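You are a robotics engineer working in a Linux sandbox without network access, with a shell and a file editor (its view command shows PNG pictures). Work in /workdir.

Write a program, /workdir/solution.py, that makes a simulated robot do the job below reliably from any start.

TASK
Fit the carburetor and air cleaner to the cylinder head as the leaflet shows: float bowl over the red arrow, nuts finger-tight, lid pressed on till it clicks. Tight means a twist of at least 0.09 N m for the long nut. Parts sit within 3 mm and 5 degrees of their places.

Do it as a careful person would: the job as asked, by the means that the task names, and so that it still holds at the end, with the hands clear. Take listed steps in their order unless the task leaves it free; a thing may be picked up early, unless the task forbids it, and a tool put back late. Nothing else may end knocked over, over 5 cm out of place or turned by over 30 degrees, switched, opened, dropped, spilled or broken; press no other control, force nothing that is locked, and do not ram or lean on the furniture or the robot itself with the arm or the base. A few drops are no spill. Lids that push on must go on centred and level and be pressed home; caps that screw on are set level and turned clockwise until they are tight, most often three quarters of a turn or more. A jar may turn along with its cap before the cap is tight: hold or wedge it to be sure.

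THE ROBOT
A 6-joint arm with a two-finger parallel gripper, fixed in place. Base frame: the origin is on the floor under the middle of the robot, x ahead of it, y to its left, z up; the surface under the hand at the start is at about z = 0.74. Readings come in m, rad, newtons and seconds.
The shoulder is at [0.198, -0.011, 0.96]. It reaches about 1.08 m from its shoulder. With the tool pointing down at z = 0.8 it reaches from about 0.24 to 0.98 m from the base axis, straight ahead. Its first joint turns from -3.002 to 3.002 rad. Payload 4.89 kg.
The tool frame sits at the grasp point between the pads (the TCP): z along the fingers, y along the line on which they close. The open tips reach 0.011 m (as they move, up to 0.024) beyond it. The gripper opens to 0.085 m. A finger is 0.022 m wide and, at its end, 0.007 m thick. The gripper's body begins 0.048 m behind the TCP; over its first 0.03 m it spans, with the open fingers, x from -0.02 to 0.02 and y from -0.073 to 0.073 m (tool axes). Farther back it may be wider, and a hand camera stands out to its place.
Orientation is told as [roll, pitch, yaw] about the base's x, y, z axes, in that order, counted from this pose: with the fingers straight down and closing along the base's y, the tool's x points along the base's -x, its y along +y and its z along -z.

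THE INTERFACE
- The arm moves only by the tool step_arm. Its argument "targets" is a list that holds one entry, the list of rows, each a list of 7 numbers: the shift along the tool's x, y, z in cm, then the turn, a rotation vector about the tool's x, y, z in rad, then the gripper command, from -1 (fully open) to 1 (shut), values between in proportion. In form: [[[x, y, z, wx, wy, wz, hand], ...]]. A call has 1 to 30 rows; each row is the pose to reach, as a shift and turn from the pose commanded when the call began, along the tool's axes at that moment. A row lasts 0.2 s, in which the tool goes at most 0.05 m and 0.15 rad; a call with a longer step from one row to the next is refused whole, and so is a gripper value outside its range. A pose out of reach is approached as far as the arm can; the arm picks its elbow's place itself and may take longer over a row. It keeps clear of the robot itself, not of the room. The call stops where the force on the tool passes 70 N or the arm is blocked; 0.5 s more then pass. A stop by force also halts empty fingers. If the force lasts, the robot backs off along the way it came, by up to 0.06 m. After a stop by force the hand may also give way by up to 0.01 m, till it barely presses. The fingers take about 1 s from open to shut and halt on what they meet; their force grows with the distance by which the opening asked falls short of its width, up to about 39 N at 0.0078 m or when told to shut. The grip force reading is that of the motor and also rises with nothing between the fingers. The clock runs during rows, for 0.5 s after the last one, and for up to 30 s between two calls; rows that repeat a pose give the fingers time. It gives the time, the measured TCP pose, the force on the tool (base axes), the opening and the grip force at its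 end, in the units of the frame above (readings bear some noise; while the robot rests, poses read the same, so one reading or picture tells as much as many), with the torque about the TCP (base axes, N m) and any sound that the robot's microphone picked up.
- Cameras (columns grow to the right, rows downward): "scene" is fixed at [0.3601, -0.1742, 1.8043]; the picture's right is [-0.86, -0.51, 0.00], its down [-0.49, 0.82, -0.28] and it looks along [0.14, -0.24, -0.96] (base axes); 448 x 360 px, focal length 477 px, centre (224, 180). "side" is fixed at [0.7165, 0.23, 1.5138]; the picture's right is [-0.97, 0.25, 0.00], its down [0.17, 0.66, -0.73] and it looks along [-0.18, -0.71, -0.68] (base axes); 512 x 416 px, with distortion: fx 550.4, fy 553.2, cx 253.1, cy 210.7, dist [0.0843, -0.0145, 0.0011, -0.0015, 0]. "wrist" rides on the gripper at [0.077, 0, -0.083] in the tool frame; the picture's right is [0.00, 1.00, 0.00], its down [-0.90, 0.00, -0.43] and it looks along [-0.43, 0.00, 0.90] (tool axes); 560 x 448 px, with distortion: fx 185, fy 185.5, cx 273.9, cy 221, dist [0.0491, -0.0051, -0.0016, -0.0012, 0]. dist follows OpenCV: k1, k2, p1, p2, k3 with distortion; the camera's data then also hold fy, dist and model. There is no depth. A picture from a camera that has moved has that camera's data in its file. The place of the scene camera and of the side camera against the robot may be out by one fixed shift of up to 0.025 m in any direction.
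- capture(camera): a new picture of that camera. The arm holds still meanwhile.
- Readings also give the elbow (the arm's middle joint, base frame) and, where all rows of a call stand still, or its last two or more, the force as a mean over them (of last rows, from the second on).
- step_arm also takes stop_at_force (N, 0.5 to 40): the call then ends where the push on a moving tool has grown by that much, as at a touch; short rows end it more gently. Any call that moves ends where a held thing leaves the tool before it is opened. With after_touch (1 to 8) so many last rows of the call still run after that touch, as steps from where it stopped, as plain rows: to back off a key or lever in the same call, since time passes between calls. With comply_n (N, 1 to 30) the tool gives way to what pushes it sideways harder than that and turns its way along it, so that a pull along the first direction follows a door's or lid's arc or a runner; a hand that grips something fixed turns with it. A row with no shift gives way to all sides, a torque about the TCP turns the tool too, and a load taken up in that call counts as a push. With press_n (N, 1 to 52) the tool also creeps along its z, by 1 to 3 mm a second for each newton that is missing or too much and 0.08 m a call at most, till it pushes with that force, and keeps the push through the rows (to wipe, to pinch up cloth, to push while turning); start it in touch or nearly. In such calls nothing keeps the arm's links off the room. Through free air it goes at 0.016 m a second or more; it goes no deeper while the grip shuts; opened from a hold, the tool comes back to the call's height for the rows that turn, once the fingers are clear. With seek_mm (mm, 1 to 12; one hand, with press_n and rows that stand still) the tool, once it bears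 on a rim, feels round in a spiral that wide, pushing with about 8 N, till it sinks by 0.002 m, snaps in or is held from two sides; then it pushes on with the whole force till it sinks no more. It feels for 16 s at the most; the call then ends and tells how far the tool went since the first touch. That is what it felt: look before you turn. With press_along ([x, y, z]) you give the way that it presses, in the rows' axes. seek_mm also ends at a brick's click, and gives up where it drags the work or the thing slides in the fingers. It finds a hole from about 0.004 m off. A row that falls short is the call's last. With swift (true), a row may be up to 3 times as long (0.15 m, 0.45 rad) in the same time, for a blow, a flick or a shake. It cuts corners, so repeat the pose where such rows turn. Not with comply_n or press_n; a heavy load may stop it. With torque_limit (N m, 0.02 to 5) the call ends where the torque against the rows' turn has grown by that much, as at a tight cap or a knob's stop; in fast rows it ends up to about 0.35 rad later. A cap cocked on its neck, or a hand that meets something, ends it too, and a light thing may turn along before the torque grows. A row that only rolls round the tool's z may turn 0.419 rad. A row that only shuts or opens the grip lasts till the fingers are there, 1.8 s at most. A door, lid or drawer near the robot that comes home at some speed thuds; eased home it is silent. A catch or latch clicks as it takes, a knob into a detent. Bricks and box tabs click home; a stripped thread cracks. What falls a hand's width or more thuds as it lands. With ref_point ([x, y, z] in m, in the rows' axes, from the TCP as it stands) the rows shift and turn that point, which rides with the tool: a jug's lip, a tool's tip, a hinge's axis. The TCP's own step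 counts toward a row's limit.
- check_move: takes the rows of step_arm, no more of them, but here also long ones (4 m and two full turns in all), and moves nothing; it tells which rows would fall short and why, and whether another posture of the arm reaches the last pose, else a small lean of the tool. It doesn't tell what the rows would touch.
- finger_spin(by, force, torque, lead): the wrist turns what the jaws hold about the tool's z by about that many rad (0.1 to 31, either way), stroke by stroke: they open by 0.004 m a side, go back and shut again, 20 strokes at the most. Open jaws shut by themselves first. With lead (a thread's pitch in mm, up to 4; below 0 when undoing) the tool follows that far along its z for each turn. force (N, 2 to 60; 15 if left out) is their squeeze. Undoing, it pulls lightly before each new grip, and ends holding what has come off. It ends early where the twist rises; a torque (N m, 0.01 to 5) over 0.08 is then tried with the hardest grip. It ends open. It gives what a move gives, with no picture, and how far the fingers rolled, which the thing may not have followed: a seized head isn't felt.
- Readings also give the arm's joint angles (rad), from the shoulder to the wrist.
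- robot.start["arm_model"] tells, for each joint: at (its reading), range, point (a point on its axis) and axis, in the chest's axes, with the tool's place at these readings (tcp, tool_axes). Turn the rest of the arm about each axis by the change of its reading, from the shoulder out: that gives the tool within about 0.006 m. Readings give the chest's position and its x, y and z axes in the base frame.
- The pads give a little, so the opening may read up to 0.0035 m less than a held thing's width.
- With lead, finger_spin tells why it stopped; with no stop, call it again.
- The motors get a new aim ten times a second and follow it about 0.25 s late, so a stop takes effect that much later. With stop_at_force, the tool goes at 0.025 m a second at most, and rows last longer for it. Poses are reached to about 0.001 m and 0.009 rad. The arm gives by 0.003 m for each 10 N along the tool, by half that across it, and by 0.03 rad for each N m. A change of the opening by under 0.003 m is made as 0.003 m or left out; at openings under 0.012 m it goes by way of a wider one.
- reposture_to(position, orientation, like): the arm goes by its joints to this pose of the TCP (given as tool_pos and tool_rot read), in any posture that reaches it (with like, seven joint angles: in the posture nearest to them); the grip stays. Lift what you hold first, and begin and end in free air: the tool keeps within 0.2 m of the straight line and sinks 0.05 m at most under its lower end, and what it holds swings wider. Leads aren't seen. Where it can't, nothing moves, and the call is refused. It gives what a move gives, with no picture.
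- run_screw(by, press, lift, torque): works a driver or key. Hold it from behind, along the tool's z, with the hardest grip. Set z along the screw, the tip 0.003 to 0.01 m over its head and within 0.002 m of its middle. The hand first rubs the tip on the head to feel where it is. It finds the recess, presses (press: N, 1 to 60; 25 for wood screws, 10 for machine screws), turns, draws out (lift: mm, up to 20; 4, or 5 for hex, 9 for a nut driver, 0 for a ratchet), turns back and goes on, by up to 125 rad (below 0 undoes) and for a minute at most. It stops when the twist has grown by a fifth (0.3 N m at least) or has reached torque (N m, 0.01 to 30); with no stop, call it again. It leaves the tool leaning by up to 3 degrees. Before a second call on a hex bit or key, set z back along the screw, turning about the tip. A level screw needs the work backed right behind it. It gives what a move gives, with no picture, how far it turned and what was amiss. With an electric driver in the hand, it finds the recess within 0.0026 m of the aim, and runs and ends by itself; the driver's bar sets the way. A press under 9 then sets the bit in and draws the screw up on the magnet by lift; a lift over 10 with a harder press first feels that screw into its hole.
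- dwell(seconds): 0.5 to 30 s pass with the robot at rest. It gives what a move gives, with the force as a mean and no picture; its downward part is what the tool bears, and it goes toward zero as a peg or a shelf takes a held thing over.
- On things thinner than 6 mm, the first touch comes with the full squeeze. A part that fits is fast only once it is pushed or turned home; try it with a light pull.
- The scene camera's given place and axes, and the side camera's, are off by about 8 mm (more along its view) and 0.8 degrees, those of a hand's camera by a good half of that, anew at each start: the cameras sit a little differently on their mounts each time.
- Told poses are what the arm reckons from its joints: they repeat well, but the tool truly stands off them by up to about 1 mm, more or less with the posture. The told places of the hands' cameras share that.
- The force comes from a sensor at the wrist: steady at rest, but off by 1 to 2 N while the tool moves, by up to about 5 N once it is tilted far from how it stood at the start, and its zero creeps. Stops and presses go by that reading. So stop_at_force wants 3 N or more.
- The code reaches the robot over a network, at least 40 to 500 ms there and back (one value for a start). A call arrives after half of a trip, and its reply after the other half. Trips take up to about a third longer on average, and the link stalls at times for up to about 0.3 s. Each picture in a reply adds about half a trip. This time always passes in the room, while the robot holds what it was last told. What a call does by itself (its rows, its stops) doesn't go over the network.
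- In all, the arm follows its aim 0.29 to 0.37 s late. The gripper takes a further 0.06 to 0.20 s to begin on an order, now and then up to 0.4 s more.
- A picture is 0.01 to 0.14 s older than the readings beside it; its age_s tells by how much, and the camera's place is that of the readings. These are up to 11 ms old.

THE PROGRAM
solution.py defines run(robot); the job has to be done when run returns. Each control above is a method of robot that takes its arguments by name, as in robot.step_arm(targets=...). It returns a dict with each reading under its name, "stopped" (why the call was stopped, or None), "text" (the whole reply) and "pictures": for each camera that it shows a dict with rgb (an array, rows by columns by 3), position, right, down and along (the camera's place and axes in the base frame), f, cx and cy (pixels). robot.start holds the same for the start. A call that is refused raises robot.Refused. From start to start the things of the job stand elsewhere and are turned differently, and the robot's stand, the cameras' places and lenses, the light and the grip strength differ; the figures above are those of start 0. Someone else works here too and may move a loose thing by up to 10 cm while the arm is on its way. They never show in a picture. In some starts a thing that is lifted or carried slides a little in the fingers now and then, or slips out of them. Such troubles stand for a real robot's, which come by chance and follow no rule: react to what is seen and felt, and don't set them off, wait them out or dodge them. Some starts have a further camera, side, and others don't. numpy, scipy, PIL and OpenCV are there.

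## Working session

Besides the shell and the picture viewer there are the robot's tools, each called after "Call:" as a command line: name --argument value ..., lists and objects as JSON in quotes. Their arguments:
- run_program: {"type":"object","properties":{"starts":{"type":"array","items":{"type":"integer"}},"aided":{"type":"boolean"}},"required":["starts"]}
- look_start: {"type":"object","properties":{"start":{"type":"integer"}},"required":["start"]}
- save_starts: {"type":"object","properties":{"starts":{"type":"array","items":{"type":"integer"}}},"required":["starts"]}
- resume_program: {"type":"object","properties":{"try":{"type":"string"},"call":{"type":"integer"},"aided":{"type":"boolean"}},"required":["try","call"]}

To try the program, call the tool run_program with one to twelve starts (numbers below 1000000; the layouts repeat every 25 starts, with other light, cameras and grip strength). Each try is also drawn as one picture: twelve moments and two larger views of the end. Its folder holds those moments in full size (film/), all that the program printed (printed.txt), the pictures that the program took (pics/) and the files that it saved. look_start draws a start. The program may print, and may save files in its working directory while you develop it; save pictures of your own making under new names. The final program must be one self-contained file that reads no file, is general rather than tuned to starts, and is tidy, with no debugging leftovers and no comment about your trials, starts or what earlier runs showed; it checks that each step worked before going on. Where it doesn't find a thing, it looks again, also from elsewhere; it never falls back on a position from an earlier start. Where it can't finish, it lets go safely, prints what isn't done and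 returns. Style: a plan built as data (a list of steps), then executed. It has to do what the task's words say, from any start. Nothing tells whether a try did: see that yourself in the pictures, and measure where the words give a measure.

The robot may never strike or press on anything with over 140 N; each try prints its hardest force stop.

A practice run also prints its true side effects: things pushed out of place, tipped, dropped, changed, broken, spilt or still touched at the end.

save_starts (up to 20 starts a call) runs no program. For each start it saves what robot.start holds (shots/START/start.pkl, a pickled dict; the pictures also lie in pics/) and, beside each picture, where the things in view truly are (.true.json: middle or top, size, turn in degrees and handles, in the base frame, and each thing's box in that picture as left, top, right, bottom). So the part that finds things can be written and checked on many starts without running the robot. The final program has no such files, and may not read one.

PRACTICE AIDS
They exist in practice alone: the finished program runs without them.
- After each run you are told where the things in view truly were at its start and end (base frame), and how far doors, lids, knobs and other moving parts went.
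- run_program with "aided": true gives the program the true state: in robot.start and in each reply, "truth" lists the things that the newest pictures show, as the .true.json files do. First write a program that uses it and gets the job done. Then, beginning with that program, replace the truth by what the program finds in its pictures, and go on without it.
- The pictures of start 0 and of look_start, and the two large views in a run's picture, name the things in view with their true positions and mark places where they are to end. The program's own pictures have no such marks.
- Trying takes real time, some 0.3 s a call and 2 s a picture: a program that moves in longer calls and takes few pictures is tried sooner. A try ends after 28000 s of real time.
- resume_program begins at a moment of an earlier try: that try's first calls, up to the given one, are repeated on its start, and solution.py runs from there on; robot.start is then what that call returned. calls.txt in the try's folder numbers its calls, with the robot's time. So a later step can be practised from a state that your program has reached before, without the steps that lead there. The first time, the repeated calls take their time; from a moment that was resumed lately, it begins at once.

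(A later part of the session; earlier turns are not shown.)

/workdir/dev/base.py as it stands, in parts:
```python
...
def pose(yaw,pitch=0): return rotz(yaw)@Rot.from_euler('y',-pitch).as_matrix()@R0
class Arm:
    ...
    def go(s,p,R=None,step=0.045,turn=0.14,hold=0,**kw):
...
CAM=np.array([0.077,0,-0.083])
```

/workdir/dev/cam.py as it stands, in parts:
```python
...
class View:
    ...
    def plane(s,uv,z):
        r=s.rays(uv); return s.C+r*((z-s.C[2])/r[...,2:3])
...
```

View /workdir/v/a.png

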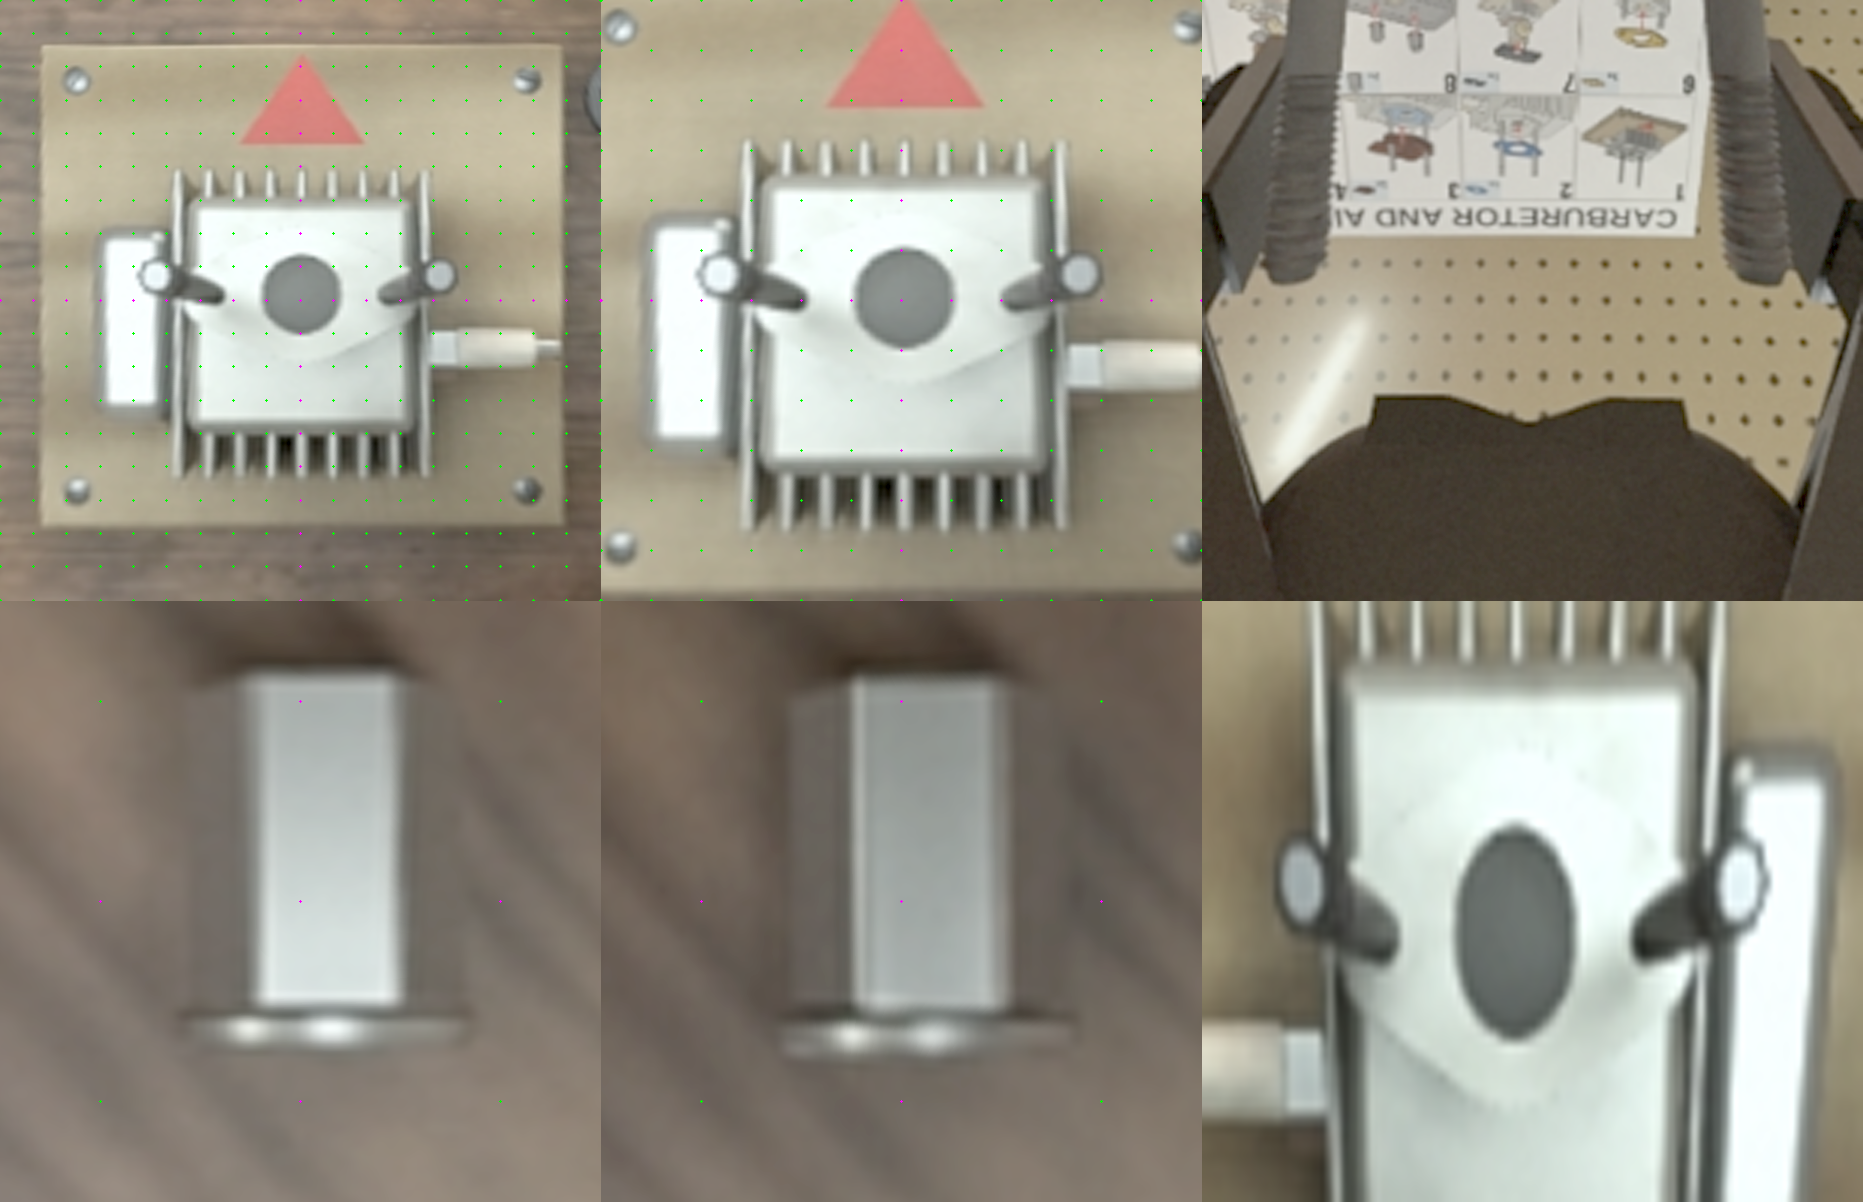

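Call:
run_program --starts '[16]'

```text
start 16: the program ran to its end; ended at 110 s after 60 calls; force stops 0; side effects: none; picture: runs/007_start16/film.png
truly, at the start (base frame, m): port gasket middle [0.604, 0.558, 0.755], turned -82.0 degrees; insulator block middle [0.468, 0.536, 0.747], turned -24.0 degrees; carburetor gasket middle [0.669, 0.567, 0.755], turned -82.0 degrees; carburetor middle [0.499, 0.695, 0.766], turned 37.0 degrees; spacer plate middle [0.733, 0.576, 0.756], turned -82.0 degrees; air cleaner base middle [0.52, 0.25, 0.746], turned 131.0 degrees; pleated filter middle [0.746, 0.324, 0.754], turned -60.0 degrees; foam pad middle [0.579, -0.081, 0.744], turned 47.0 degrees; long nut middle [0.549, 0.115, 0.747], turned -48.0 degrees; long nut middle [0.669, 0.279, 0.747], turned 44.0 degrees; air cleaner lid middle [0.729, 0.03, 0.761], turned 4.0 degrees; carburetor leaflet middle [0.909, 0.32, 0.873], turned -90.0 degrees; gasket stand middle [0.668, 0.567, 0.747], turned -82.0 degrees
truly, at the end (base frame, m): port gasket middle [0.604, 0.558, 0.755], turned -82.0 degrees; insulator block middle [0.468, 0.536, 0.747], turned -24.0 degrees; carburetor gasket middle [0.669, 0.567, 0.755], turned -82.0 degrees; carburetor middle [0.499, 0.695, 0.766], turned 37.0 degrees; spacer plate middle [0.733, 0.576, 0.756], turned -82.0 degrees; air cleaner base middle [0.52, 0.25, 0.746], turned 131.0 degrees; pleated filter middle [0.746, 0.324, 0.754], turned -60.0 degrees; foam pad middle [0.579, -0.081, 0.744], turned 47.0 degrees; long nut middle [0.549, 0.115, 0.747], turned -48.0 degrees; long nut middle [0.669, 0.279, 0.747], turned 44.0 degrees; air cleaner lid middle [0.729, 0.03, 0.761], turned 4.0 degrees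; carburetor leaflet middle [0.909, 0.32, 0.873], turned -90.0 degrees; gasket stand middle [0.668, 0.567, 0.747], turned -82.0 degrees
.29, 0.325, 0.0, 1.613, 1.937, 1.571, 0.29]
x [0. 0. 0.] [0.29, 0.325, 0.0, 1.613, 1.937, 1.571, 0.29]
x [-1.   0.4  0. ] [0.291, 0.323, 0.0, 1.614, 1.937, 1.571, 0.291]
x [0.1 0.  0. ] [0.291, 0.323, 0.0, 1.614, 1.937, 1.571, 0.291]
x [-0.6 -0.9  0.1] [0.29, 0.321, 0.0, 1.616, 1.937, 1.571, 0.29]
x [0.  0.1 0. ] [0.29, 0.321, 0.0, 1.616, 1.937, 1.571, 0.29]
x [-1.1  0.7 -0.1] [0.291, 0.319, 0.0, 1.618, 1.937, 1.571, 0.291]
x [0. 0. 0.] [0.291, 0.321, 0.0, 1.618, 1.937, 1.571, 0.291]
x [0. 0. 0.] [0.291, 0.321, 0.0, 1.618, 1.937, 1.571, 0.291]
y [0. 0. 0.] [0.291, 0.321, 0.0, 1.618, 1.937, 1.571, 0.291]
y [-0.8  0.4  0. ] [0.291, 0.319, 0.0, 1.62, 1.939, 1.571, 0.291]
y [0. 0. 0.] [0.291, 0.319, 0.0, 1.62, 1.939, 1.571, 0.291]
y [0.7 0.9 0. ] [0.293, 0.321, 0.0, 1.616, 1.937, 1.571, 0.293]
y [0. 0. 0.] [0.293, 0.321, 0.0, 1.616, 1.937, 1.571, 0.293]
y [0. 0. 0.] [0.293, 0.321, 0.0, 1.616, 1.937, 1.571, 0.293]
y [0. 0. 0.] [0.293, 0.321, 0.0, 1.616, 1.937, 1.571, 0.293]
y [0.4 0.8 0. ] [0.295, 0.323, 0.0, 1.614, 1.937, 1.571, 0.295]
y [-0.9  0.3 -0.8] [0.295, 0.323, 0.0, 1.618, 1.939, 1.571, 0.295]
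y [0.1 0.  0. ] [0.295, 0.323, 0.0, 1.618, 1.939, 1.571, 0.295]
1 2 [ 0.2 -0.3  0.3] [0.0, 0.0, 0.0]
1 2 [ 0.6  0.  -0.2] [0.0, 0.0, 0.0]
1 2 [ 0.7  0.1 -0.2] [0.0, 0.0, 0.0]
1 2 [ 0.1 -0.1 -0.1] [0.0, 0.0, 0.0]
1 2 [-0.1 -0.1 -0.5] [0.0, 0.0, 0.0]
1 2 [ 1.1 -0.5 -0.2] [0.0, 0.0, 0.0]
1 2 [ 0.7 -0.4 -0.6] [0.0, 0.0, 0.0]
1 2 [ 0.8 -0.7  0. ] [0.0, 0.0, 0.0]
1 6 [ 0.1  0.6 -0.8] [0.0, 0.0, 0.0]
1 6 [ 0.2  0.8 -0.4] [0.0, 0.0, 0.0]
1 6 [-0.4  0.5 -0.1] [0.0, 0.0, 0.0]
1 6 [-0.4  1.  -0.3] [0.0, 0.0, 0.0]
1 6 [-0.4  0.8 -0.7] [0.0, 0.0, 0.0]
1 6 [-0.5  0.7 -0.2] [0.0, 0.0, 0.0]
1 6 [-0.3  0.2  0.1] [0.0, 0.0, 0.0]
1 6 [-0.3  0.7 -0.5] [0.0, 0.0, 0.0]
10 2 [0.1 0.  0.6] [0.0, 0.0, 0.0]
10 2 [ 0.3 -0.4  0.4] [0.0, 0.0, 0.0]
10 2 [ 0.1  0.4 -0.3] [0.0, 0.0, 0.0]
10 2 [ 0.1 -0.2  0.7] [0.0, 0.0, 0.0]
10 2 [-0.1 -0.1  0.1] [0.0, 0.0, 0.0]
10 2 [ 0.3 -0.   0.1] [0.0, 0.0, 0.0]
10 2 [ 0.7 -0.  -0.1] [0.0, 0.0, 0.0]
10 2 [-0.4  0.2  0.2] [0.0, 0.0, 0.0]
z [0.6056, 0.3049, 0.944] [0.0, 0.0, 0.0]
z [0.6057, 0.3052, 0.9423] [0.0, 0.0, 0.0]
z [0.6057, 0.3052, 0.9402] [0.0, 0.0, 0.0]
z [0.6057, 0.3051, 0.9381] [0.0, 0.0, 0.0]
z [0.6059, 0.3051, 0.9362] [0.0, 0.0, 0.0]
z [0.6058, 0.3051, 0.9342] [0.0, 0.0, 0.0]
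z [0.6058, 0.3053, 0.9324] [0.0, 0.0, 0.0]
z [0.6057, 0.3051, 0.9304] [0.0, 0.0, 0.0]
z [0.606, 0.3051, 0.9282] [0.0, 0.0, 0.0]
z [0.6057, 0.3051, 0.9264] [0.0, 0.0, 0.0]
```

```bash
cd /workdir; cat runs/007_start16/printed.txt
```

```text
x [0.  0.  0.1] [0.29, 0.328, 0.0, 1.609, 1.937, 1.571, 0.29]
x [ 0.  -0.1 -0.1] [0.29, 0.328, 0.0, 1.609, 1.937, 1.571, 0.29]
x [-1.1 -0.4  1.1] [0.29, 0.325, 0.0, 1.613, 1.937, 1.571, 0.29]
x [0.1 0.  0. ] [0.29, 0.325, 0.0, 1.613, 1.937, 1.571, 0.29]
x [0. 0. 0.] [0.29, 0.325, 0.0, 1.613, 1.937, 1.571, 0.29]
x [0. 0. 0.] [0.29, 0.325, 0.0, 1.613, 1.937, 1.571, 0.29]
x [0. 0. 0.] [0.29, 0.325, 0.0, 1.613, 1.937, 1.571, 0.29]
x [-1.   0.4  0. ] [0.291, 0.323, 0.0, 1.614, 1.937, 1.571, 0.291]
x [0.1 0.  0. ] [0.291, 0.323, 0.0, 1.614, 1.937, 1.571, 0.291]
x [-0.6 -0.9  0.1] [0.29, 0.321, 0.0, 1.616, 1.937, 1.571, 0.29]
x [0.  0.1 0. ] [0.29, 0.321, 0.0, 1.616, 1.937, 1.571, 0.29]
x [-1.1  0.7 -0.1] [0.291, 0.319, 0.0, 1.618, 1.937, 1.571, 0.291]
x [0. 0. 0.] [0.291, 0.321, 0.0, 1.618, 1.937, 1.571, 0.291]
x [0. 0. 0.] [0.291, 0.321, 0.0, 1.618, 1.937, 1.571, 0.291]
y [0. 0. 0.] [0.291, 0.321, 0.0, 1.618, 1.937, 1.571, 0.291]
y [-0.8  0.4  0. ] [0.291, 0.319, 0.0, 1.62, 1.939, 1.571, 0.291]
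y [0. 0. 0.] [0.291, 0.319, 0.0, 1.62, 1.939, 1.571, 0.291]
y [0.7 0.9 0. ] [0.293, 0.321, 0.0, 1.616, 1.937, 1.571, 0.293]
y [0. 0. 0.] [0.293, 0.321, 0.0, 1.616, 1.937, 1.571, 0.293]
y [0. 0. 0.] [0.293, 0.321, 0.0, 1.616, 1.937, 1.571, 0.293]
y [0. 0. 0.] [0.293, 0.321, 0.0, 1.616, 1.937, 1.571, 0.293]
y [0.4 0.8 0. ] [0.295, 0.323, 0.0, 1.614, 1.937, 1.571, 0.295]
y [-0.9  0.3 -0.8] [0.295, 0.323, 0.0, 1.618, 1.939, 1.571, 0.295]
y [0.1 0.  0. ] [0.295, 0.323, 0.0, 1.618, 1.939, 1.571, 0.295]
1 2 [ 0.2 -0.3  0.3] [0.0, 0.0, 0.0]
1 2 [ 0.6  0.  -0.2] [0.0, 0.0, 0.0]
1 2 [ 0.7  0.1 -0.2] [0.0, 0.0, 0.0]
1 2 [ 0.1 -0.1 -0.1] [0.0, 0.0, 0.0]
1 2 [-0.1 -0.1 -0.5] [0.0, 0.0, 0.0]
1 2 [ 1.1 -0.5 -0.2] [0.0, 0.0, 0.0]
1 2 [ 0.7 -0.4 -0.6] [0.0, 0.0, 0.0]
1 2 [ 0.8 -0.7  0. ] [0.0, 0.0, 0.0]
1 6 [ 0.1  0.6 -0.8] [0.0, 0.0, 0.0]
1 6 [ 0.2  0.8 -0.4] [0.0, 0.0, 0.0]
1 6 [-0.4  0.5 -0.1] [0.0, 0.0, 0.0]
1 6 [-0.4  1.  -0.3] [0.0, 0.0, 0.0]
1 6 [-0.4  0.8 -0.7] [0.0, 0.0, 0.0]
1 6 [-0.5  0.7 -0.2] [0.0, 0.0, 0.0]
1 6 [-0.3  0.2  0.1] [0.0, 0.0, 0.0]
1 6 [-0.3  0.7 -0.5] [0.0, 0.0, 0.0]
10 2 [0.1 0.  0.6] [0.0, 0.0, 0.0]
10 2 [ 0.3 -0.4  0.4] [0.0, 0.0, 0.0]
10 2 [ 0.1  0.4 -0.3] [0.0, 0.0, 0.0]
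10 2 [ 0.1 -0.2  0.7] [0.0, 0.0, 0.0]
10 2 [-0.1 -0.1  0.1] [0.0, 0.0, 0.0]
10 2 [ 0.3 -0.   0.1] [0.0, 0.0, 0.0]
10 2 [ 0.7 -0.  -0.1] [0.0, 0.0, 0.0]
10 2 [-0.4  0.2  0.2] [0.0, 0.0, 0.0]
z [0.6056, 0.3049, 0.944] [0.0, 0.0, 0.0]
z [0.6057, 0.3052, 0.9423] [0.0, 0.0, 0.0]
z [0.6057, 0.3052, 0.9402] [0.0, 0.0, 0.0]
z [0.6057, 0.3051, 0.9381] [0.0, 0.0, 0.0]
z [0.6059, 0.3051, 0.9362] [0.0, 0.0, 0.0]
z [0.6058, 0.3051, 0.9342] [0.0, 0.0, 0.0]
z [0.6058, 0.3053, 0.9324] [0.0, 0.0, 0.0]
z [0.6057, 0.3051, 0.9304] [0.0, 0.0, 0.0]
z [0.606, 0.3051, 0.9282] [0.0, 0.0, 0.0]
z [0.6057, 0.3051, 0.9264] [0.0, 0.0, 0.0]
```

```bash
cd /workdir; cat > dev/t4.py <<'E'
import sys; sys.path.insert(0,'dev')
from cam import *
import json
def truth(s):
    T={}
    for c in ['scene','wrist','side']:
        for t in json.load(open(f'shots/{s%25}/pics/000_{c}.true.json'))['things']:
            T[(t['name'],tuple(t['centre']))]=t
    return list(T.values())
if __name__=='__main__':
  for s in range(25):
    d=pickle.load(open(f'shots/{s}/start.pkl','rb')); v=View(d['pictures']['scene'])
    c0=v.plane(v.c,0.74); a=np.arctan2(c0[1],c0[0]); R=Rot.from_euler('z',a).as_matrix()
    P=np.array([(np.array(t['centre'])-c0)@R for t in truth(s) if t['name'] not in('axle nut','hub cap','carburetor leaflet')])
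    print(s,c0[:2].round(2),'r',np.hypot(*c0[:2]).round(2),'az',np.degrees(a).round(),'rad',P[:,0].min().round(2),P[:,0].max().round(2),'tan',P[:,1].min().round(2),P[:,1].max().round(2))
E
python3 dev/t4.py
```

```text
0 [ 0.52 -0.44] r 0.68 az -40.0 rad -0.15 0.15 tan -0.37 0.32
1 [0.83 0.16] r 0.84 az 11.0 rad -0.24 0.14 tan -0.36 0.38
2 [0.56 0.12] r 0.57 az 12.0 rad -0.19 0.23 tan -0.45 0.36
3 [ 0.45 -0.54] r 0.7 az -50.0 rad -0.18 0.3 tan -0.24 0.58
4 [0.72 0.03] r 0.72 az 2.0 rad -0.19 0.14 tan -0.38 0.45
5 [0.71 0.25] r 0.75 az 19.0 rad -0.2 0.34 tan -0.35 0.31
6 [0.75 0.23] r 0.79 az 17.0 rad -0.2 0.25 tan -0.31 0.28
7 [ 0.64 -0.49] r 0.8 az -38.0 rad -0.2 0.21 tan -0.4 0.42
8 [0.65 0.26] r 0.7 az 21.0 rad -0.14 0.18 tan -0.33 0.41
9 [ 0.63 -0.37] r 0.73 az -31.0 rad -0.25 0.14 tan -0.39 0.36
10 [ 0.66 -0.34] r 0.74 az -27.0 rad -0.15 0.14 tan -0.43 0.31
11 [0.56 0.41] r 0.7 az 36.0 rad -0.06 0.17 tan -0.28 0.45
12 [ 0.54 -0.38] r 0.66 az -35.0 rad -0.14 0.29 tan -0.36 0.41
13 [ 0.55 -0.36] r 0.66 az -33.0 rad -0.16 0.24 tan -0.25 0.37
14 [0.78 0.19] r 0.8 az 14.0 rad -0.25 0.16 tan -0.35 0.32
15 [ 0.46 -0.5 ] r 0.68 az -47.0 rad -0.15 0.31 tan -0.4 0.27
16 [0.52 0.31] r 0.61 az 31.0 rad -0.15 0.32 tan -0.37 0.34
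17 [ 0.59 -0.54] r 0.8 az -42.0 rad -0.17 0.22 tan -0.31 0.34
18 [ 0.63 -0.01] r 0.63 az -1.0 rad -0.1 0.26 tan -0.24 0.38
19 [ 0.55 -0.29] r 0.62 az -27.0 rad -0.15 0.37 tan -0.37 0.38
20 [ 0.57 -0.46] r 0.73 az -39.0 rad -0.15 0.27 tan -0.38 0.38
21 [ 0.58 -0.26] r 0.64 az -24.0 rad -0.24 0.27 tan -0.27 0.35
22 [ 0.52 -0.44] r 0.68 az -40.0 rad -0.19 0.12 tan -0.34 0.43
23 [ 0.62 -0.44] r 0.76 az -35.0 rad -0.21 0.16 tan -0.37 0.43
24 [ 0.57 -0.22] r 0.61 az -21.0 rad -0.22 0.26 tan -0.23 0.5
```

```bash
cd /workdir; df -h . | tail -1; cat > dev/e5.py <<'E'
def run(robot):
    a=Arm(robot)
    pic=robot.start['pictures']['scene']
    c0=pic['position']+pic['along']*(0.74-pic['position'][2])/pic['along'][2]
    r0=np.hypot(*c0[:2]); az=np.arctan2(c0[1],c0[0])
    u=np.array([np.cos(az),np.sin(az),0]); n=np.array([-u[1],u[0],0]); Z=np.array([0,0,1.])
    cap=lambda c='wrist':robot.capture(camera=c)
    r=np.clip(r0,0.6,0.72)
    for t in (-0.36,-0.18,0,0.18,0.36):
        a.go(u*r+n*t+Z*1.04,pose(az),hold=1); cap()
    c=u*(r-0.1)+Z*0.74
    for dy,pitch,dist,side in ((1.45,0,0.32,0),(0,0.5,0.36,0),(-1.45,0,0.32,0),(0,-0.35,0.34,0)):
        R=pose(az+dy,pitch); ang=-np.radians(25.5)+0.15
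        d=R@np.array([np.sin(ang),0,np.cos(ang)])
        p=c-d*dist/abs(d[2])*0.95-R@CAM; p[2]=max(p[2],0.96)
        a.go(p,R,hold=1); cap()
    for rr,ts in ((min(r0+0.08,0.78),(-0.36,-0.12,0.12,0.36)),(min(r0+0.08,0.78)-0.2,(0.36,0.12,-0.12,-0.36))):
        for t in ts:
            a.go(u*rr+n*t+Z*0.95,pose(az),hold=1); cap()
    a.go(u*0.3-n*0.45+Z*1.1,pose(az-0.8)); cap('scene')
E
cat dev/base.py dev/e5.py > solution.py
```

```text
/dev/vda        252G  1.6G   80G   2% /
```

Call:
run_program --starts '[100,101,102,103,104,105,106,107,108,109,110,111]' --aided true

```text
start 100: the program ran to its end; ended at 50 s after 36 calls; force stops 0; side effects: none; picture: runs/008_start100/film.png
truly, at the start (base frame, m): port gasket middle [0.648, -0.263, 0.755], turned -125.0 degrees; insulator block middle [0.844, -0.29, 0.747], turned -170.0 degrees; carburetor gasket middle [0.702, -0.299, 0.755], turned -125.0 degrees; carburetor middle [0.54, -0.23, 0.766], turned -161.0 degrees; spacer plate middle [0.755, -0.336, 0.756], turned -125.0 degrees; air cleaner base middle [0.354, -0.468, 0.746], turned -21.0 degrees; pleated filter middle [0.525, -0.573, 0.754], turned -55.0 degrees; foam pad middle [0.211, -0.57, 0.744], turned 56.0 degrees; long nut middle [0.599, -0.481, 0.747], turned -63.0 degrees; long nut middle [0.311, -0.68, 0.747], turned 88.0 degrees; air cleaner lid middle [0.358, -0.793, 0.761], turned 115.0 degrees; gasket stand middle [0.702, -0.299, 0.747], turned -125.0 degrees
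truly, at the end (base frame, m): port gasket middle [0.648, -0.263, 0.755], turned -125.0 degrees; insulator block middle [0.844, -0.29, 0.747], turned -170.0 degrees; carburetor gasket middle [0.702, -0.299, 0.755], turned -125.0 degrees; carburetor middle [0.54, -0.23, 0.766], turned -161.0 degrees; spacer plate middle [0.755, -0.336, 0.756], turned -125.0 degrees; air cleaner base middle [0.354, -0.468, 0.746], turned -21.0 degrees; pleated filter middle [0.525, -0.573, 0.754], turned -55.0 degrees; foam pad middle [0.211, -0.57, 0.744], turned 56.0 degrees; long nut middle [0.599, -0.481, 0.747], turned -63.0 degrees; long nut middle [0.311, -0.68, 0.747], turned 88.0 degrees; air cleaner lid middle [0.358, -0.793, 0.761], turned 115.0 degrees

start 101: the program ran to its end; ended at 51 s after 36 calls; force stops 0; side effects: none; picture: runs/008_start101/film.png
truly, at the start (base frame, m): port gasket middle [0.72, 0.373, 0.755], turned -112.0 degrees; insulator block middle [0.895, 0.551, 0.747], turned -127.0 degrees; carburetor gasket middle [0.781, 0.349, 0.755], turned -112.0 degrees; carburetor middle [0.624, 0.369, 0.766], turned 27.0 degrees; spacer plate middle [0.841, 0.325, 0.756], turned -112.0 degrees; air cleaner base middle [0.595, 0.065, 0.746], turned 101.0 degrees; pleated filter middle [0.732, -0.135, 0.754], turned 63.0 degrees; foam pad middle [0.929, 0.019, 0.744], turned -144.0 degrees; long nut middle [0.856, 0.159, 0.747], turned 16.0 degrees; long nut middle [0.852, -0.066, 0.747], turned 75.0 degrees; air cleaner lid middle [0.955, -0.19, 0.761], turned -51.0 degrees
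truly, at the end (base frame, m): port gasket middle [0.72, 0.373, 0.755], turned -112.0 degrees; insulator block middle [0.895, 0.551, 0.747], turned -127.0 degrees; carburetor gasket middle [0.781, 0.349, 0.755], turned -112.0 degrees; carburetor middle [0.624, 0.369, 0.766], turned 27.0 degrees; spacer plate middle [0.841, 0.325, 0.756], turned -112.0 degrees; air cleaner base middle [0.595, 0.065, 0.746], turned 101.0 degrees; pleated filter middle [0.732, -0.135, 0.754], turned 63.0 degrees; foam pad middle [0.929, 0.019, 0.744], turned -144.0 degrees; long nut middle [0.856, 0.159, 0.747], turned 16.0 degrees; long nut middle [0.852, -0.066, 0.747], turned 75.0 degrees; air cleaner lid middle [0.955, -0.19, 0.761], turned -51.0 degrees

start 102: the program ran to its end; ended at 52 s after 36 calls; force stops 0; side effects: none; picture: runs/008_start102/film.png
truly, at the start (base frame, m): port gasket middle [0.521, 0.273, 0.755], turned -56.0 degrees; insulator block middle [0.717, 0.516, 0.747], turned 90.0 degrees; carburetor gasket middle [0.575, 0.31, 0.755], turned -56.0 degrees; carburetor middle [0.725, 0.198, 0.766], turned 2.0 degrees; spacer plate middle [0.628, 0.347, 0.756], turned -56.0 degrees; air cleaner base middle [0.496, -0.013, 0.746], turned 93.0 degrees; pleated filter middle [0.733, 0.068, 0.754], turned -136.0 degrees; foam pad middle [0.438, -0.213, 0.744], turned 27.0 degrees; long nut middle [0.752, -0.185, 0.747], turned 27.0 degrees; long nut middle [0.613, -0.297, 0.747], turned 111.0 degrees; air cleaner lid middle [0.816, -0.296, 0.761], turned 163.0 degrees
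truly, at the end (base frame, m): port gasket middle [0.521, 0.273, 0.755], turned -56.0 degrees; insulator block middle [0.717, 0.516, 0.747], turned 90.0 degrees; carburetor gasket middle [0.575, 0.31, 0.755], turned -56.0 degrees; carburetor middle [0.725, 0.198, 0.766], turned 2.0 degrees; spacer plate middle [0.628, 0.347, 0.756], turned -56.0 degrees; air cleaner base middle [0.496, -0.013, 0.746], turned 93.0 degrees; pleated filter middle [0.733, 0.068, 0.754], turned -136.0 degrees; foam pad middle [0.438, -0.213, 0.744], turned 27.0 degrees; long nut middle [0.752, -0.185, 0.747], turned 27.0 degrees; long nut middle [0.613, -0.297, 0.747], turned 111.0 degrees; air cleaner lid middle [0.816, -0.296, 0.761], turned 163.0 degrees

start 103: the program ran to its end; ended at 46 s after 36 calls; force stops 0; side effects: none; picture: runs/008_start103/film.png
truly, at the start (base frame, m): port gasket middle [0.778, -0.296, 0.755], turned -136.0 degrees; insulator block middle [0.696, -0.248, 0.747], turned -14.0 degrees; carburetor gasket middle [0.823, -0.343, 0.755], turned -136.0 degrees; carburetor middle [0.936, -0.221, 0.766], turned 31.0 degrees; spacer plate middle [0.869, -0.39, 0.756], turned -136.0 degrees; air cleaner base middle [0.481, -0.584, 0.746], turned 105.0 degrees; pleated filter middle [0.252, -0.679, 0.754], turned -84.0 degrees; foam pad middle [0.279, -0.446, 0.744], turned -13.0 degrees; long nut middle [0.433, -0.829, 0.747], turned 43.0 degrees; long nut middle [0.441, -0.71, 0.747], turned -10.0 degrees; air cleaner lid middle [0.515, -0.875, 0.761], turned -138.0 degrees
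truly, at the end (base frame, m): port gasket middle [0.778, -0.296, 0.755], turned -136.0 degrees; insulator block middle [0.696, -0.248, 0.747], turned -14.0 degrees; carburetor gasket middle [0.823, -0.343, 0.755], turned -136.0 degrees; carburetor middle [0.936, -0.221, 0.766], turned 31.0 degrees; spacer plate middle [0.869, -0.39, 0.756], turned -136.0 degrees; air cleaner base middle [0.481, -0.584, 0.746], turned 105.0 degrees; pleated filter middle [0.252, -0.679, 0.754], turned -84.0 degrees; foam pad middle [0.279, -0.446, 0.744], turned -13.0 degrees; long nut middle [0.433, -0.829, 0.747], turned 43.0 degrees; long nut middle [0.441, -0.71, 0.747], turned -10.0 degrees; air cleaner lid middle [0.515, -0.875, 0.761], turned -138.0 degrees

start 104: the program ran to its end; ended at 46 s after 36 calls; force stops 0; side effects: none; picture: runs/008_start104/film.png
truly, at the start (base frame, m): port gasket middle [0.57, 0.306, 0.755], turned -109.0 degrees; insulator block middle [0.705, 0.428, 0.747], turned 104.0 degrees; carburetor gasket middle [0.632, 0.285, 0.755], turned -109.0 degrees; carburetor middle [0.847, 0.478, 0.766], turned 62.0 degrees; spacer plate middle [0.693, 0.264, 0.756], turned -109.0 degrees; air cleaner base middle [0.529, 0.048, 0.746], turned -157.0 degrees; pleated filter middle [0.871, -0.347, 0.754], turned 22.0 degrees; foam pad middle [0.574, -0.27, 0.744], turned -157.0 degrees; long nut middle [0.791, 0.101, 0.747], turned 102.0 degrees; long nut middle [0.735, -0.05, 0.747], turned 58.0 degrees; air cleaner lid middle [0.792, -0.165, 0.761], turned -96.0 degrees
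truly, at the end (base frame, m): port gasket middle [0.57, 0.306, 0.755], turned -109.0 degrees; insulator block middle [0.705, 0.428, 0.747], turned 104.0 degrees; carburetor gasket middle [0.632, 0.285, 0.755], turned -109.0 degrees; carburetor middle [0.847, 0.478, 0.766], turned 62.0 degrees; spacer plate middle [0.693, 0.264, 0.756], turned -109.0 degrees; air cleaner base middle [0.529, 0.048, 0.746], turned -157.0 degrees; pleated filter middle [0.871, -0.347, 0.754], turned 22.0 degrees; foam pad middle [0.574, -0.27, 0.744], turned -157.0 degrees; long nut middle [0.791, 0.101, 0.747], turned 102.0 degrees; long nut middle [0.735, -0.05, 0.747], turned 58.0 degrees; air cleaner lid middle [0.792, -0.165, 0.761], turned -96.0 degrees

start 105: the program ran to its end; ended at 50 s after 36 calls; force stops 0; side effects: none; picture: runs/008_start105/film.png
truly, at the start (base frame, m): port gasket middle [0.655, 0.564, 0.755], turned -97.0 degrees; insulator block middle [0.828, 0.291, 0.747], turned -45.0 degrees; carburetor gasket middle [0.72, 0.556, 0.755], turned -97.0 degrees; carburetor middle [0.933, 0.622, 0.766], turned 161.0 degrees; spacer plate middle [0.784, 0.549, 0.756], turned -97.0 degrees; air cleaner base middle [0.562, 0.237, 0.746], turned -109.0 degrees; pleated filter middle [0.862, -0.062, 0.754], turned -93.0 degrees; foam pad middle [0.563, 0.388, 0.744], turned 78.0 degrees; long nut middle [0.565, 0.061, 0.747], turned 52.0 degrees; long nut middle [0.67, 0.162, 0.747], turned -151.0 degrees; air cleaner lid middle [0.767, 0.152, 0.761], turned 125.0 degrees
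truly, at the end (base frame, m): port gasket middle [0.655, 0.564, 0.755], turned -97.0 degrees; insulator block middle [0.828, 0.291, 0.747], turned -45.0 degrees; carburetor gasket middle [0.72, 0.556, 0.755], turned -97.0 degrees; carburetor middle [0.933, 0.622, 0.766], turned 161.0 degrees; spacer plate middle [0.784, 0.549, 0.756], turned -97.0 degrees; air cleaner base middle [0.562, 0.237, 0.746], turned -109.0 degrees; pleated filter middle [0.862, -0.062, 0.754], turned -93.0 degrees; foam pad middle [0.563, 0.388, 0.744], turned 78.0 degrees; long nut middle [0.565, 0.061, 0.747], turned 52.0 degrees; long nut middle [0.67, 0.162, 0.747], turned -151.0 degrees; air cleaner lid middle [0.767, 0.152, 0.761], turned 125.0 degrees

start 106: the program ran to its end; ended at 47 s after 36 calls; force stops 0; side effects: none; picture: runs/008_start106/film.png
truly, at the start (base frame, m): port gasket middle [0.711, 0.474, 0.755], turned -94.0 degrees; insulator block middle [0.538, 0.426, 0.747], turned -31.0 degrees; carburetor gasket middle [0.776, 0.47, 0.755], turned -94.0 degrees; carburetor middle [0.912, 0.568, 0.766], turned 168.0 degrees; spacer plate middle [0.841, 0.466, 0.756], turned -94.0 degrees; air cleaner base middle [0.536, 0.251, 0.746], turned 123.0 degrees; pleated filter middle [0.831, -0.072, 0.754], turned 112.0 degrees; foam pad middle [0.66, 0.144, 0.744], turned 72.0 degrees; long nut middle [0.832, 0.366, 0.747], turned -140.0 degrees; long nut middle [0.731, -0.03, 0.747], turned -112.0 degrees; air cleaner lid middle [0.879, 0.073, 0.761], turned -79.0 degrees
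truly, at the end (base frame, m): port gasket middle [0.711, 0.474, 0.755], turned -94.0 degrees; insulator block middle [0.538, 0.426, 0.747], turned -31.0 degrees; carburetor gasket middle [0.776, 0.47, 0.755], turned -94.0 degrees; carburetor middle [0.912, 0.568, 0.766], turned 168.0 degrees; spacer plate middle [0.841, 0.466, 0.756], turned -94.0 degrees; air cleaner base middle [0.536, 0.251, 0.746], turned 123.0 degrees; pleated filter middle [0.831, -0.072, 0.754], turned 112.0 degrees; foam pad middle [0.66, 0.144, 0.744], turned 72.0 degrees; long nut middle [0.832, 0.366, 0.747], turned -140.0 degrees; long nut middle [0.731, -0.03, 0.747], turned -112.0 degrees; air cleaner lid middle [0.879, 0.073, 0.761], turned -79.0 degrees

start 107: the program ran to its end; ended at 45 s after 36 calls; force stops 0; side effects: none; picture: runs/008_start107/film.png
truly, at the start (base frame, m): port gasket middle [0.805, -0.19, 0.755], turned -159.0 degrees; insulator block middle [1.043, -0.268, 0.747], turned 126.0 degrees; carburetor gasket middle [0.829, -0.251, 0.755], turned -159.0 degrees; carburetor middle [0.964, -0.406, 0.766], turned 44.0 degrees; spacer plate middle [0.852, -0.311, 0.756], turned -159.0 degrees; air cleaner base middle [0.527, -0.613, 0.746], turned 167.0 degrees; pleated filter middle [0.381, -0.722, 0.754], turned 94.0 degrees; foam pad middle [0.809, -0.509, 0.744], turned -1.0 degrees; long nut middle [0.486, -0.709, 0.747], turned 151.0 degrees; long nut middle [0.502, -0.889, 0.747], turned 92.0 degrees; air cleaner lid middle [0.464, -0.386, 0.761], turned 111.0 degrees
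truly, at the end (base frame, m): port gasket middle [0.805, -0.19, 0.755], turned -159.0 degrees; insulator block middle [1.043, -0.268, 0.747], turned 126.0 degrees; carburetor gasket middle [0.829, -0.251, 0.755], turned -159.0 degrees; carburetor middle [0.964, -0.406, 0.766], turned 44.0 degrees; spacer plate middle [0.852, -0.311, 0.756], turned -159.0 degrees; air cleaner base middle [0.527, -0.613, 0.746], turned 167.0 degrees; pleated filter middle [0.381, -0.722, 0.754], turned 94.0 degrees; foam pad middle [0.809, -0.509, 0.744], turned -1.0 degrees; long nut middle [0.486, -0.709, 0.747], turned 151.0 degrees; long nut middle [0.502, -0.889, 0.747], turned 92.0 degrees; air cleaner lid middle [0.464, -0.386, 0.761], turned 111.0 degrees

start 108: the program ran to its end; ended at 64 s after 36 calls; force stops 0; side effects: none; picture: runs/008_start108/film.png
truly, at the start (base frame, m): port gasket middle [0.573, 0.493, 0.755], turned -104.0 degrees; insulator block middle [0.662, 0.706, 0.747], turned 6.0 degrees; carburetor gasket middle [0.636, 0.477, 0.755], turned -104.0 degrees; carburetor middle [0.707, 0.607, 0.766], turned 107.0 degrees; spacer plate middle [0.699, 0.461, 0.756], turned -104.0 degrees; air cleaner base middle [0.487, 0.343, 0.746], turned 102.0 degrees; pleated filter middle [0.593, 0.091, 0.754], turned -46.0 degrees; foam pad middle [0.718, 0.118, 0.744], turned -88.0 degrees; long nut middle [0.643, 0.218, 0.747], turned 94.0 degrees; long nut middle [0.841, -0.019, 0.747], turned -21.0 degrees; air cleaner lid middle [0.637, -0.078, 0.761], turned -133.0 degrees; length of timber middle [0.84, -0.335, 0.759], turned -3.0 degrees
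truly, at the end (base frame, m): port gasket middle [0.573, 0.493, 0.755], turned -104.0 degrees; insulator block middle [0.662, 0.706, 0.747], turned 6.0 degrees; carburetor gasket middle [0.636, 0.477, 0.755], turned -104.0 degrees; carburetor middle [0.707, 0.607, 0.766], turned 107.0 degrees; spacer plate middle [0.699, 0.461, 0.756], turned -104.0 degrees; air cleaner base middle [0.487, 0.343, 0.746], turned 102.0 degrees; pleated filter middle [0.593, 0.091, 0.754], turned -46.0 degrees; foam pad middle [0.718, 0.118, 0.744], turned -88.0 degrees; long nut middle [0.643, 0.218, 0.747], turned 94.0 degrees; long nut middle [0.841, -0.019, 0.747], turned -21.0 degrees; air cleaner lid middle [0.637, -0.078, 0.761], turned -133.0 degrees

start 109: the program ran to its end; ended at 48 s after 36 calls; force stops 0; side effects: none; picture: runs/008_start109/film.png
truly, at the start (base frame, m): port gasket middle [0.749, -0.174, 0.755], turned -145.0 degrees; insulator block middle [0.888, -0.164, 0.747], turned -53.0 degrees; carburetor gasket middle [0.786, -0.228, 0.755], turned -145.0 degrees; carburetor middle [0.784, -0.046, 0.766], turned 142.0 degrees; spacer plate middle [0.824, -0.281, 0.756], turned -145.0 degrees; air cleaner base middle [0.611, -0.417, 0.746], turned 135.0 degrees; pleated filter middle [0.501, -0.569, 0.754], turned -74.0 degrees; foam pad middle [0.351, -0.347, 0.744], turned 62.0 degrees; long nut middle [0.55, -0.514, 0.747], turned 0.0 degrees; long nut middle [0.58, -0.723, 0.747], turned 159.0 degrees; air cleaner lid middle [0.481, -0.742, 0.761], turned 149.0 degrees
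truly, at the end (base frame, m): port gasket middle [0.749, -0.174, 0.755], turned -145.0 degrees; insulator block middle [0.888, -0.164, 0.747], turned -53.0 degrees; carburetor gasket middle [0.786, -0.228, 0.755], turned -145.0 degrees; carburetor middle [0.784, -0.046, 0.766], turned 142.0 degrees; spacer plate middle [0.824, -0.281, 0.756], turned -145.0 degrees; air cleaner base middle [0.611, -0.417, 0.746], turned 135.0 degrees; pleated filter middle [0.501, -0.569, 0.754], turned -74.0 degrees; foam pad middle [0.351, -0.347, 0.744], turned 62.0 degrees; long nut middle [0.55, -0.514, 0.747], turned 0.0 degrees; long nut middle [0.58, -0.723, 0.747], turned 159.0 degrees; air cleaner lid middle [0.481, -0.742, 0.761], turned 149.0 degrees

start 110: the program ran to its end; ended at 45 s after 36 calls; force stops 0; side effects: none; picture: runs/008_start110/film.png
truly, at the start (base frame, m): port gasket middle [0.754, -0.137, 0.755], turned -142.0 degrees; insulator block middle [0.726, -0.029, 0.747], turned -139.0 degrees; carburetor gasket middle [0.794, -0.188, 0.755], turned -142.0 degrees; carburetor middle [0.92, -0.133, 0.766], turned 132.0 degrees; spacer plate middle [0.834, -0.24, 0.756], turned -142.0 degrees; air cleaner base middle [0.359, -0.587, 0.746], turned -175.0 degrees; pleated filter middle [0.561, -0.342, 0.754], turned 126.0 degrees; foam pad middle [0.646, -0.493, 0.744], turned -96.0 degrees; long nut middle [0.488, -0.438, 0.747], turned 2.0 degrees; long nut middle [0.554, -0.613, 0.747], turned -100.0 degrees; air cleaner lid middle [0.506, -0.74, 0.761], turned -141.0 degrees
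truly, at the end (base frame, m): port gasket middle [0.754, -0.137, 0.755], turned -142.0 degrees; insulator block middle [0.726, -0.029, 0.747], turned -139.0 degrees; carburetor gasket middle [0.794, -0.188, 0.755], turned -142.0 degrees; carburetor middle [0.92, -0.133, 0.766], turned 132.0 degrees; spacer plate middle [0.834, -0.24, 0.756], turned -142.0 degrees; air cleaner base middle [0.359, -0.587, 0.746], turned -175.0 degrees; pleated filter middle [0.561, -0.342, 0.754], turned 126.0 degrees; foam pad middle [0.646, -0.493, 0.744], turned -96.0 degrees; long nut middle [0.488, -0.438, 0.747], turned 2.0 degrees; long nut middle [0.554, -0.613, 0.747], turned -100.0 degrees; air cleaner lid middle [0.506, -0.74, 0.761], turned -141.0 degrees

start 111: the program ran to its end; ended at 48 s after 36 calls; force stops 0; side effects: none; picture: runs/008_start111/film.png
truly, at the start (base frame, m): port gasket middle [0.398, 0.589, 0.755], turned -35.0 degrees; insulator block middle [0.285, 0.688, 0.747], turned 2.0 degrees; carburetor gasket middle [0.435, 0.642, 0.755], turned -35.0 degrees; carburetor middle [0.38, 0.834, 0.766], turned 131.0 degrees; spacer plate middle [0.473, 0.695, 0.756], turned -35.0 degrees; air cleaner base middle [0.649, 0.257, 0.746], turned -149.0 degrees; pleated filter middle [0.786, 0.22, 0.754], turned 142.0 degrees; foam pad middle [0.546, 0.594, 0.744], turned 148.0 degrees; long nut middle [0.705, 0.384, 0.747], turned 127.0 degrees; long nut middle [0.61, 0.452, 0.747], turned 145.0 degrees; air cleaner lid middle [0.809, 0.354, 0.761], turned -49.0 degrees
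truly, at the end (base frame, m): port gasket middle [0.398, 0.589, 0.755], turned -35.0 degrees; insulator block middle [0.285, 0.688, 0.747], turned 2.0 degrees; carburetor gasket middle [0.435, 0.642, 0.755], turned -35.0 degrees; carburetor middle [0.38, 0.834, 0.766], turned 131.0 degrees; spacer plate middle [0.473, 0.695, 0.756], turned -35.0 degrees; air cleaner base middle [0.649, 0.257, 0.746], turned -149.0 degrees; pleated filter middle [0.786, 0.22, 0.754], turned 142.0 degrees; foam pad middle [0.546, 0.594, 0.744], turned 148.0 degrees; long nut middle [0.705, 0.384, 0.747], turned 127.0 degrees; long nut middle [0.61, 0.452, 0.747], turned 145.0 degrees; air cleaner lid middle [0.809, 0.354, 0.761], turned -49.0 degrees
```

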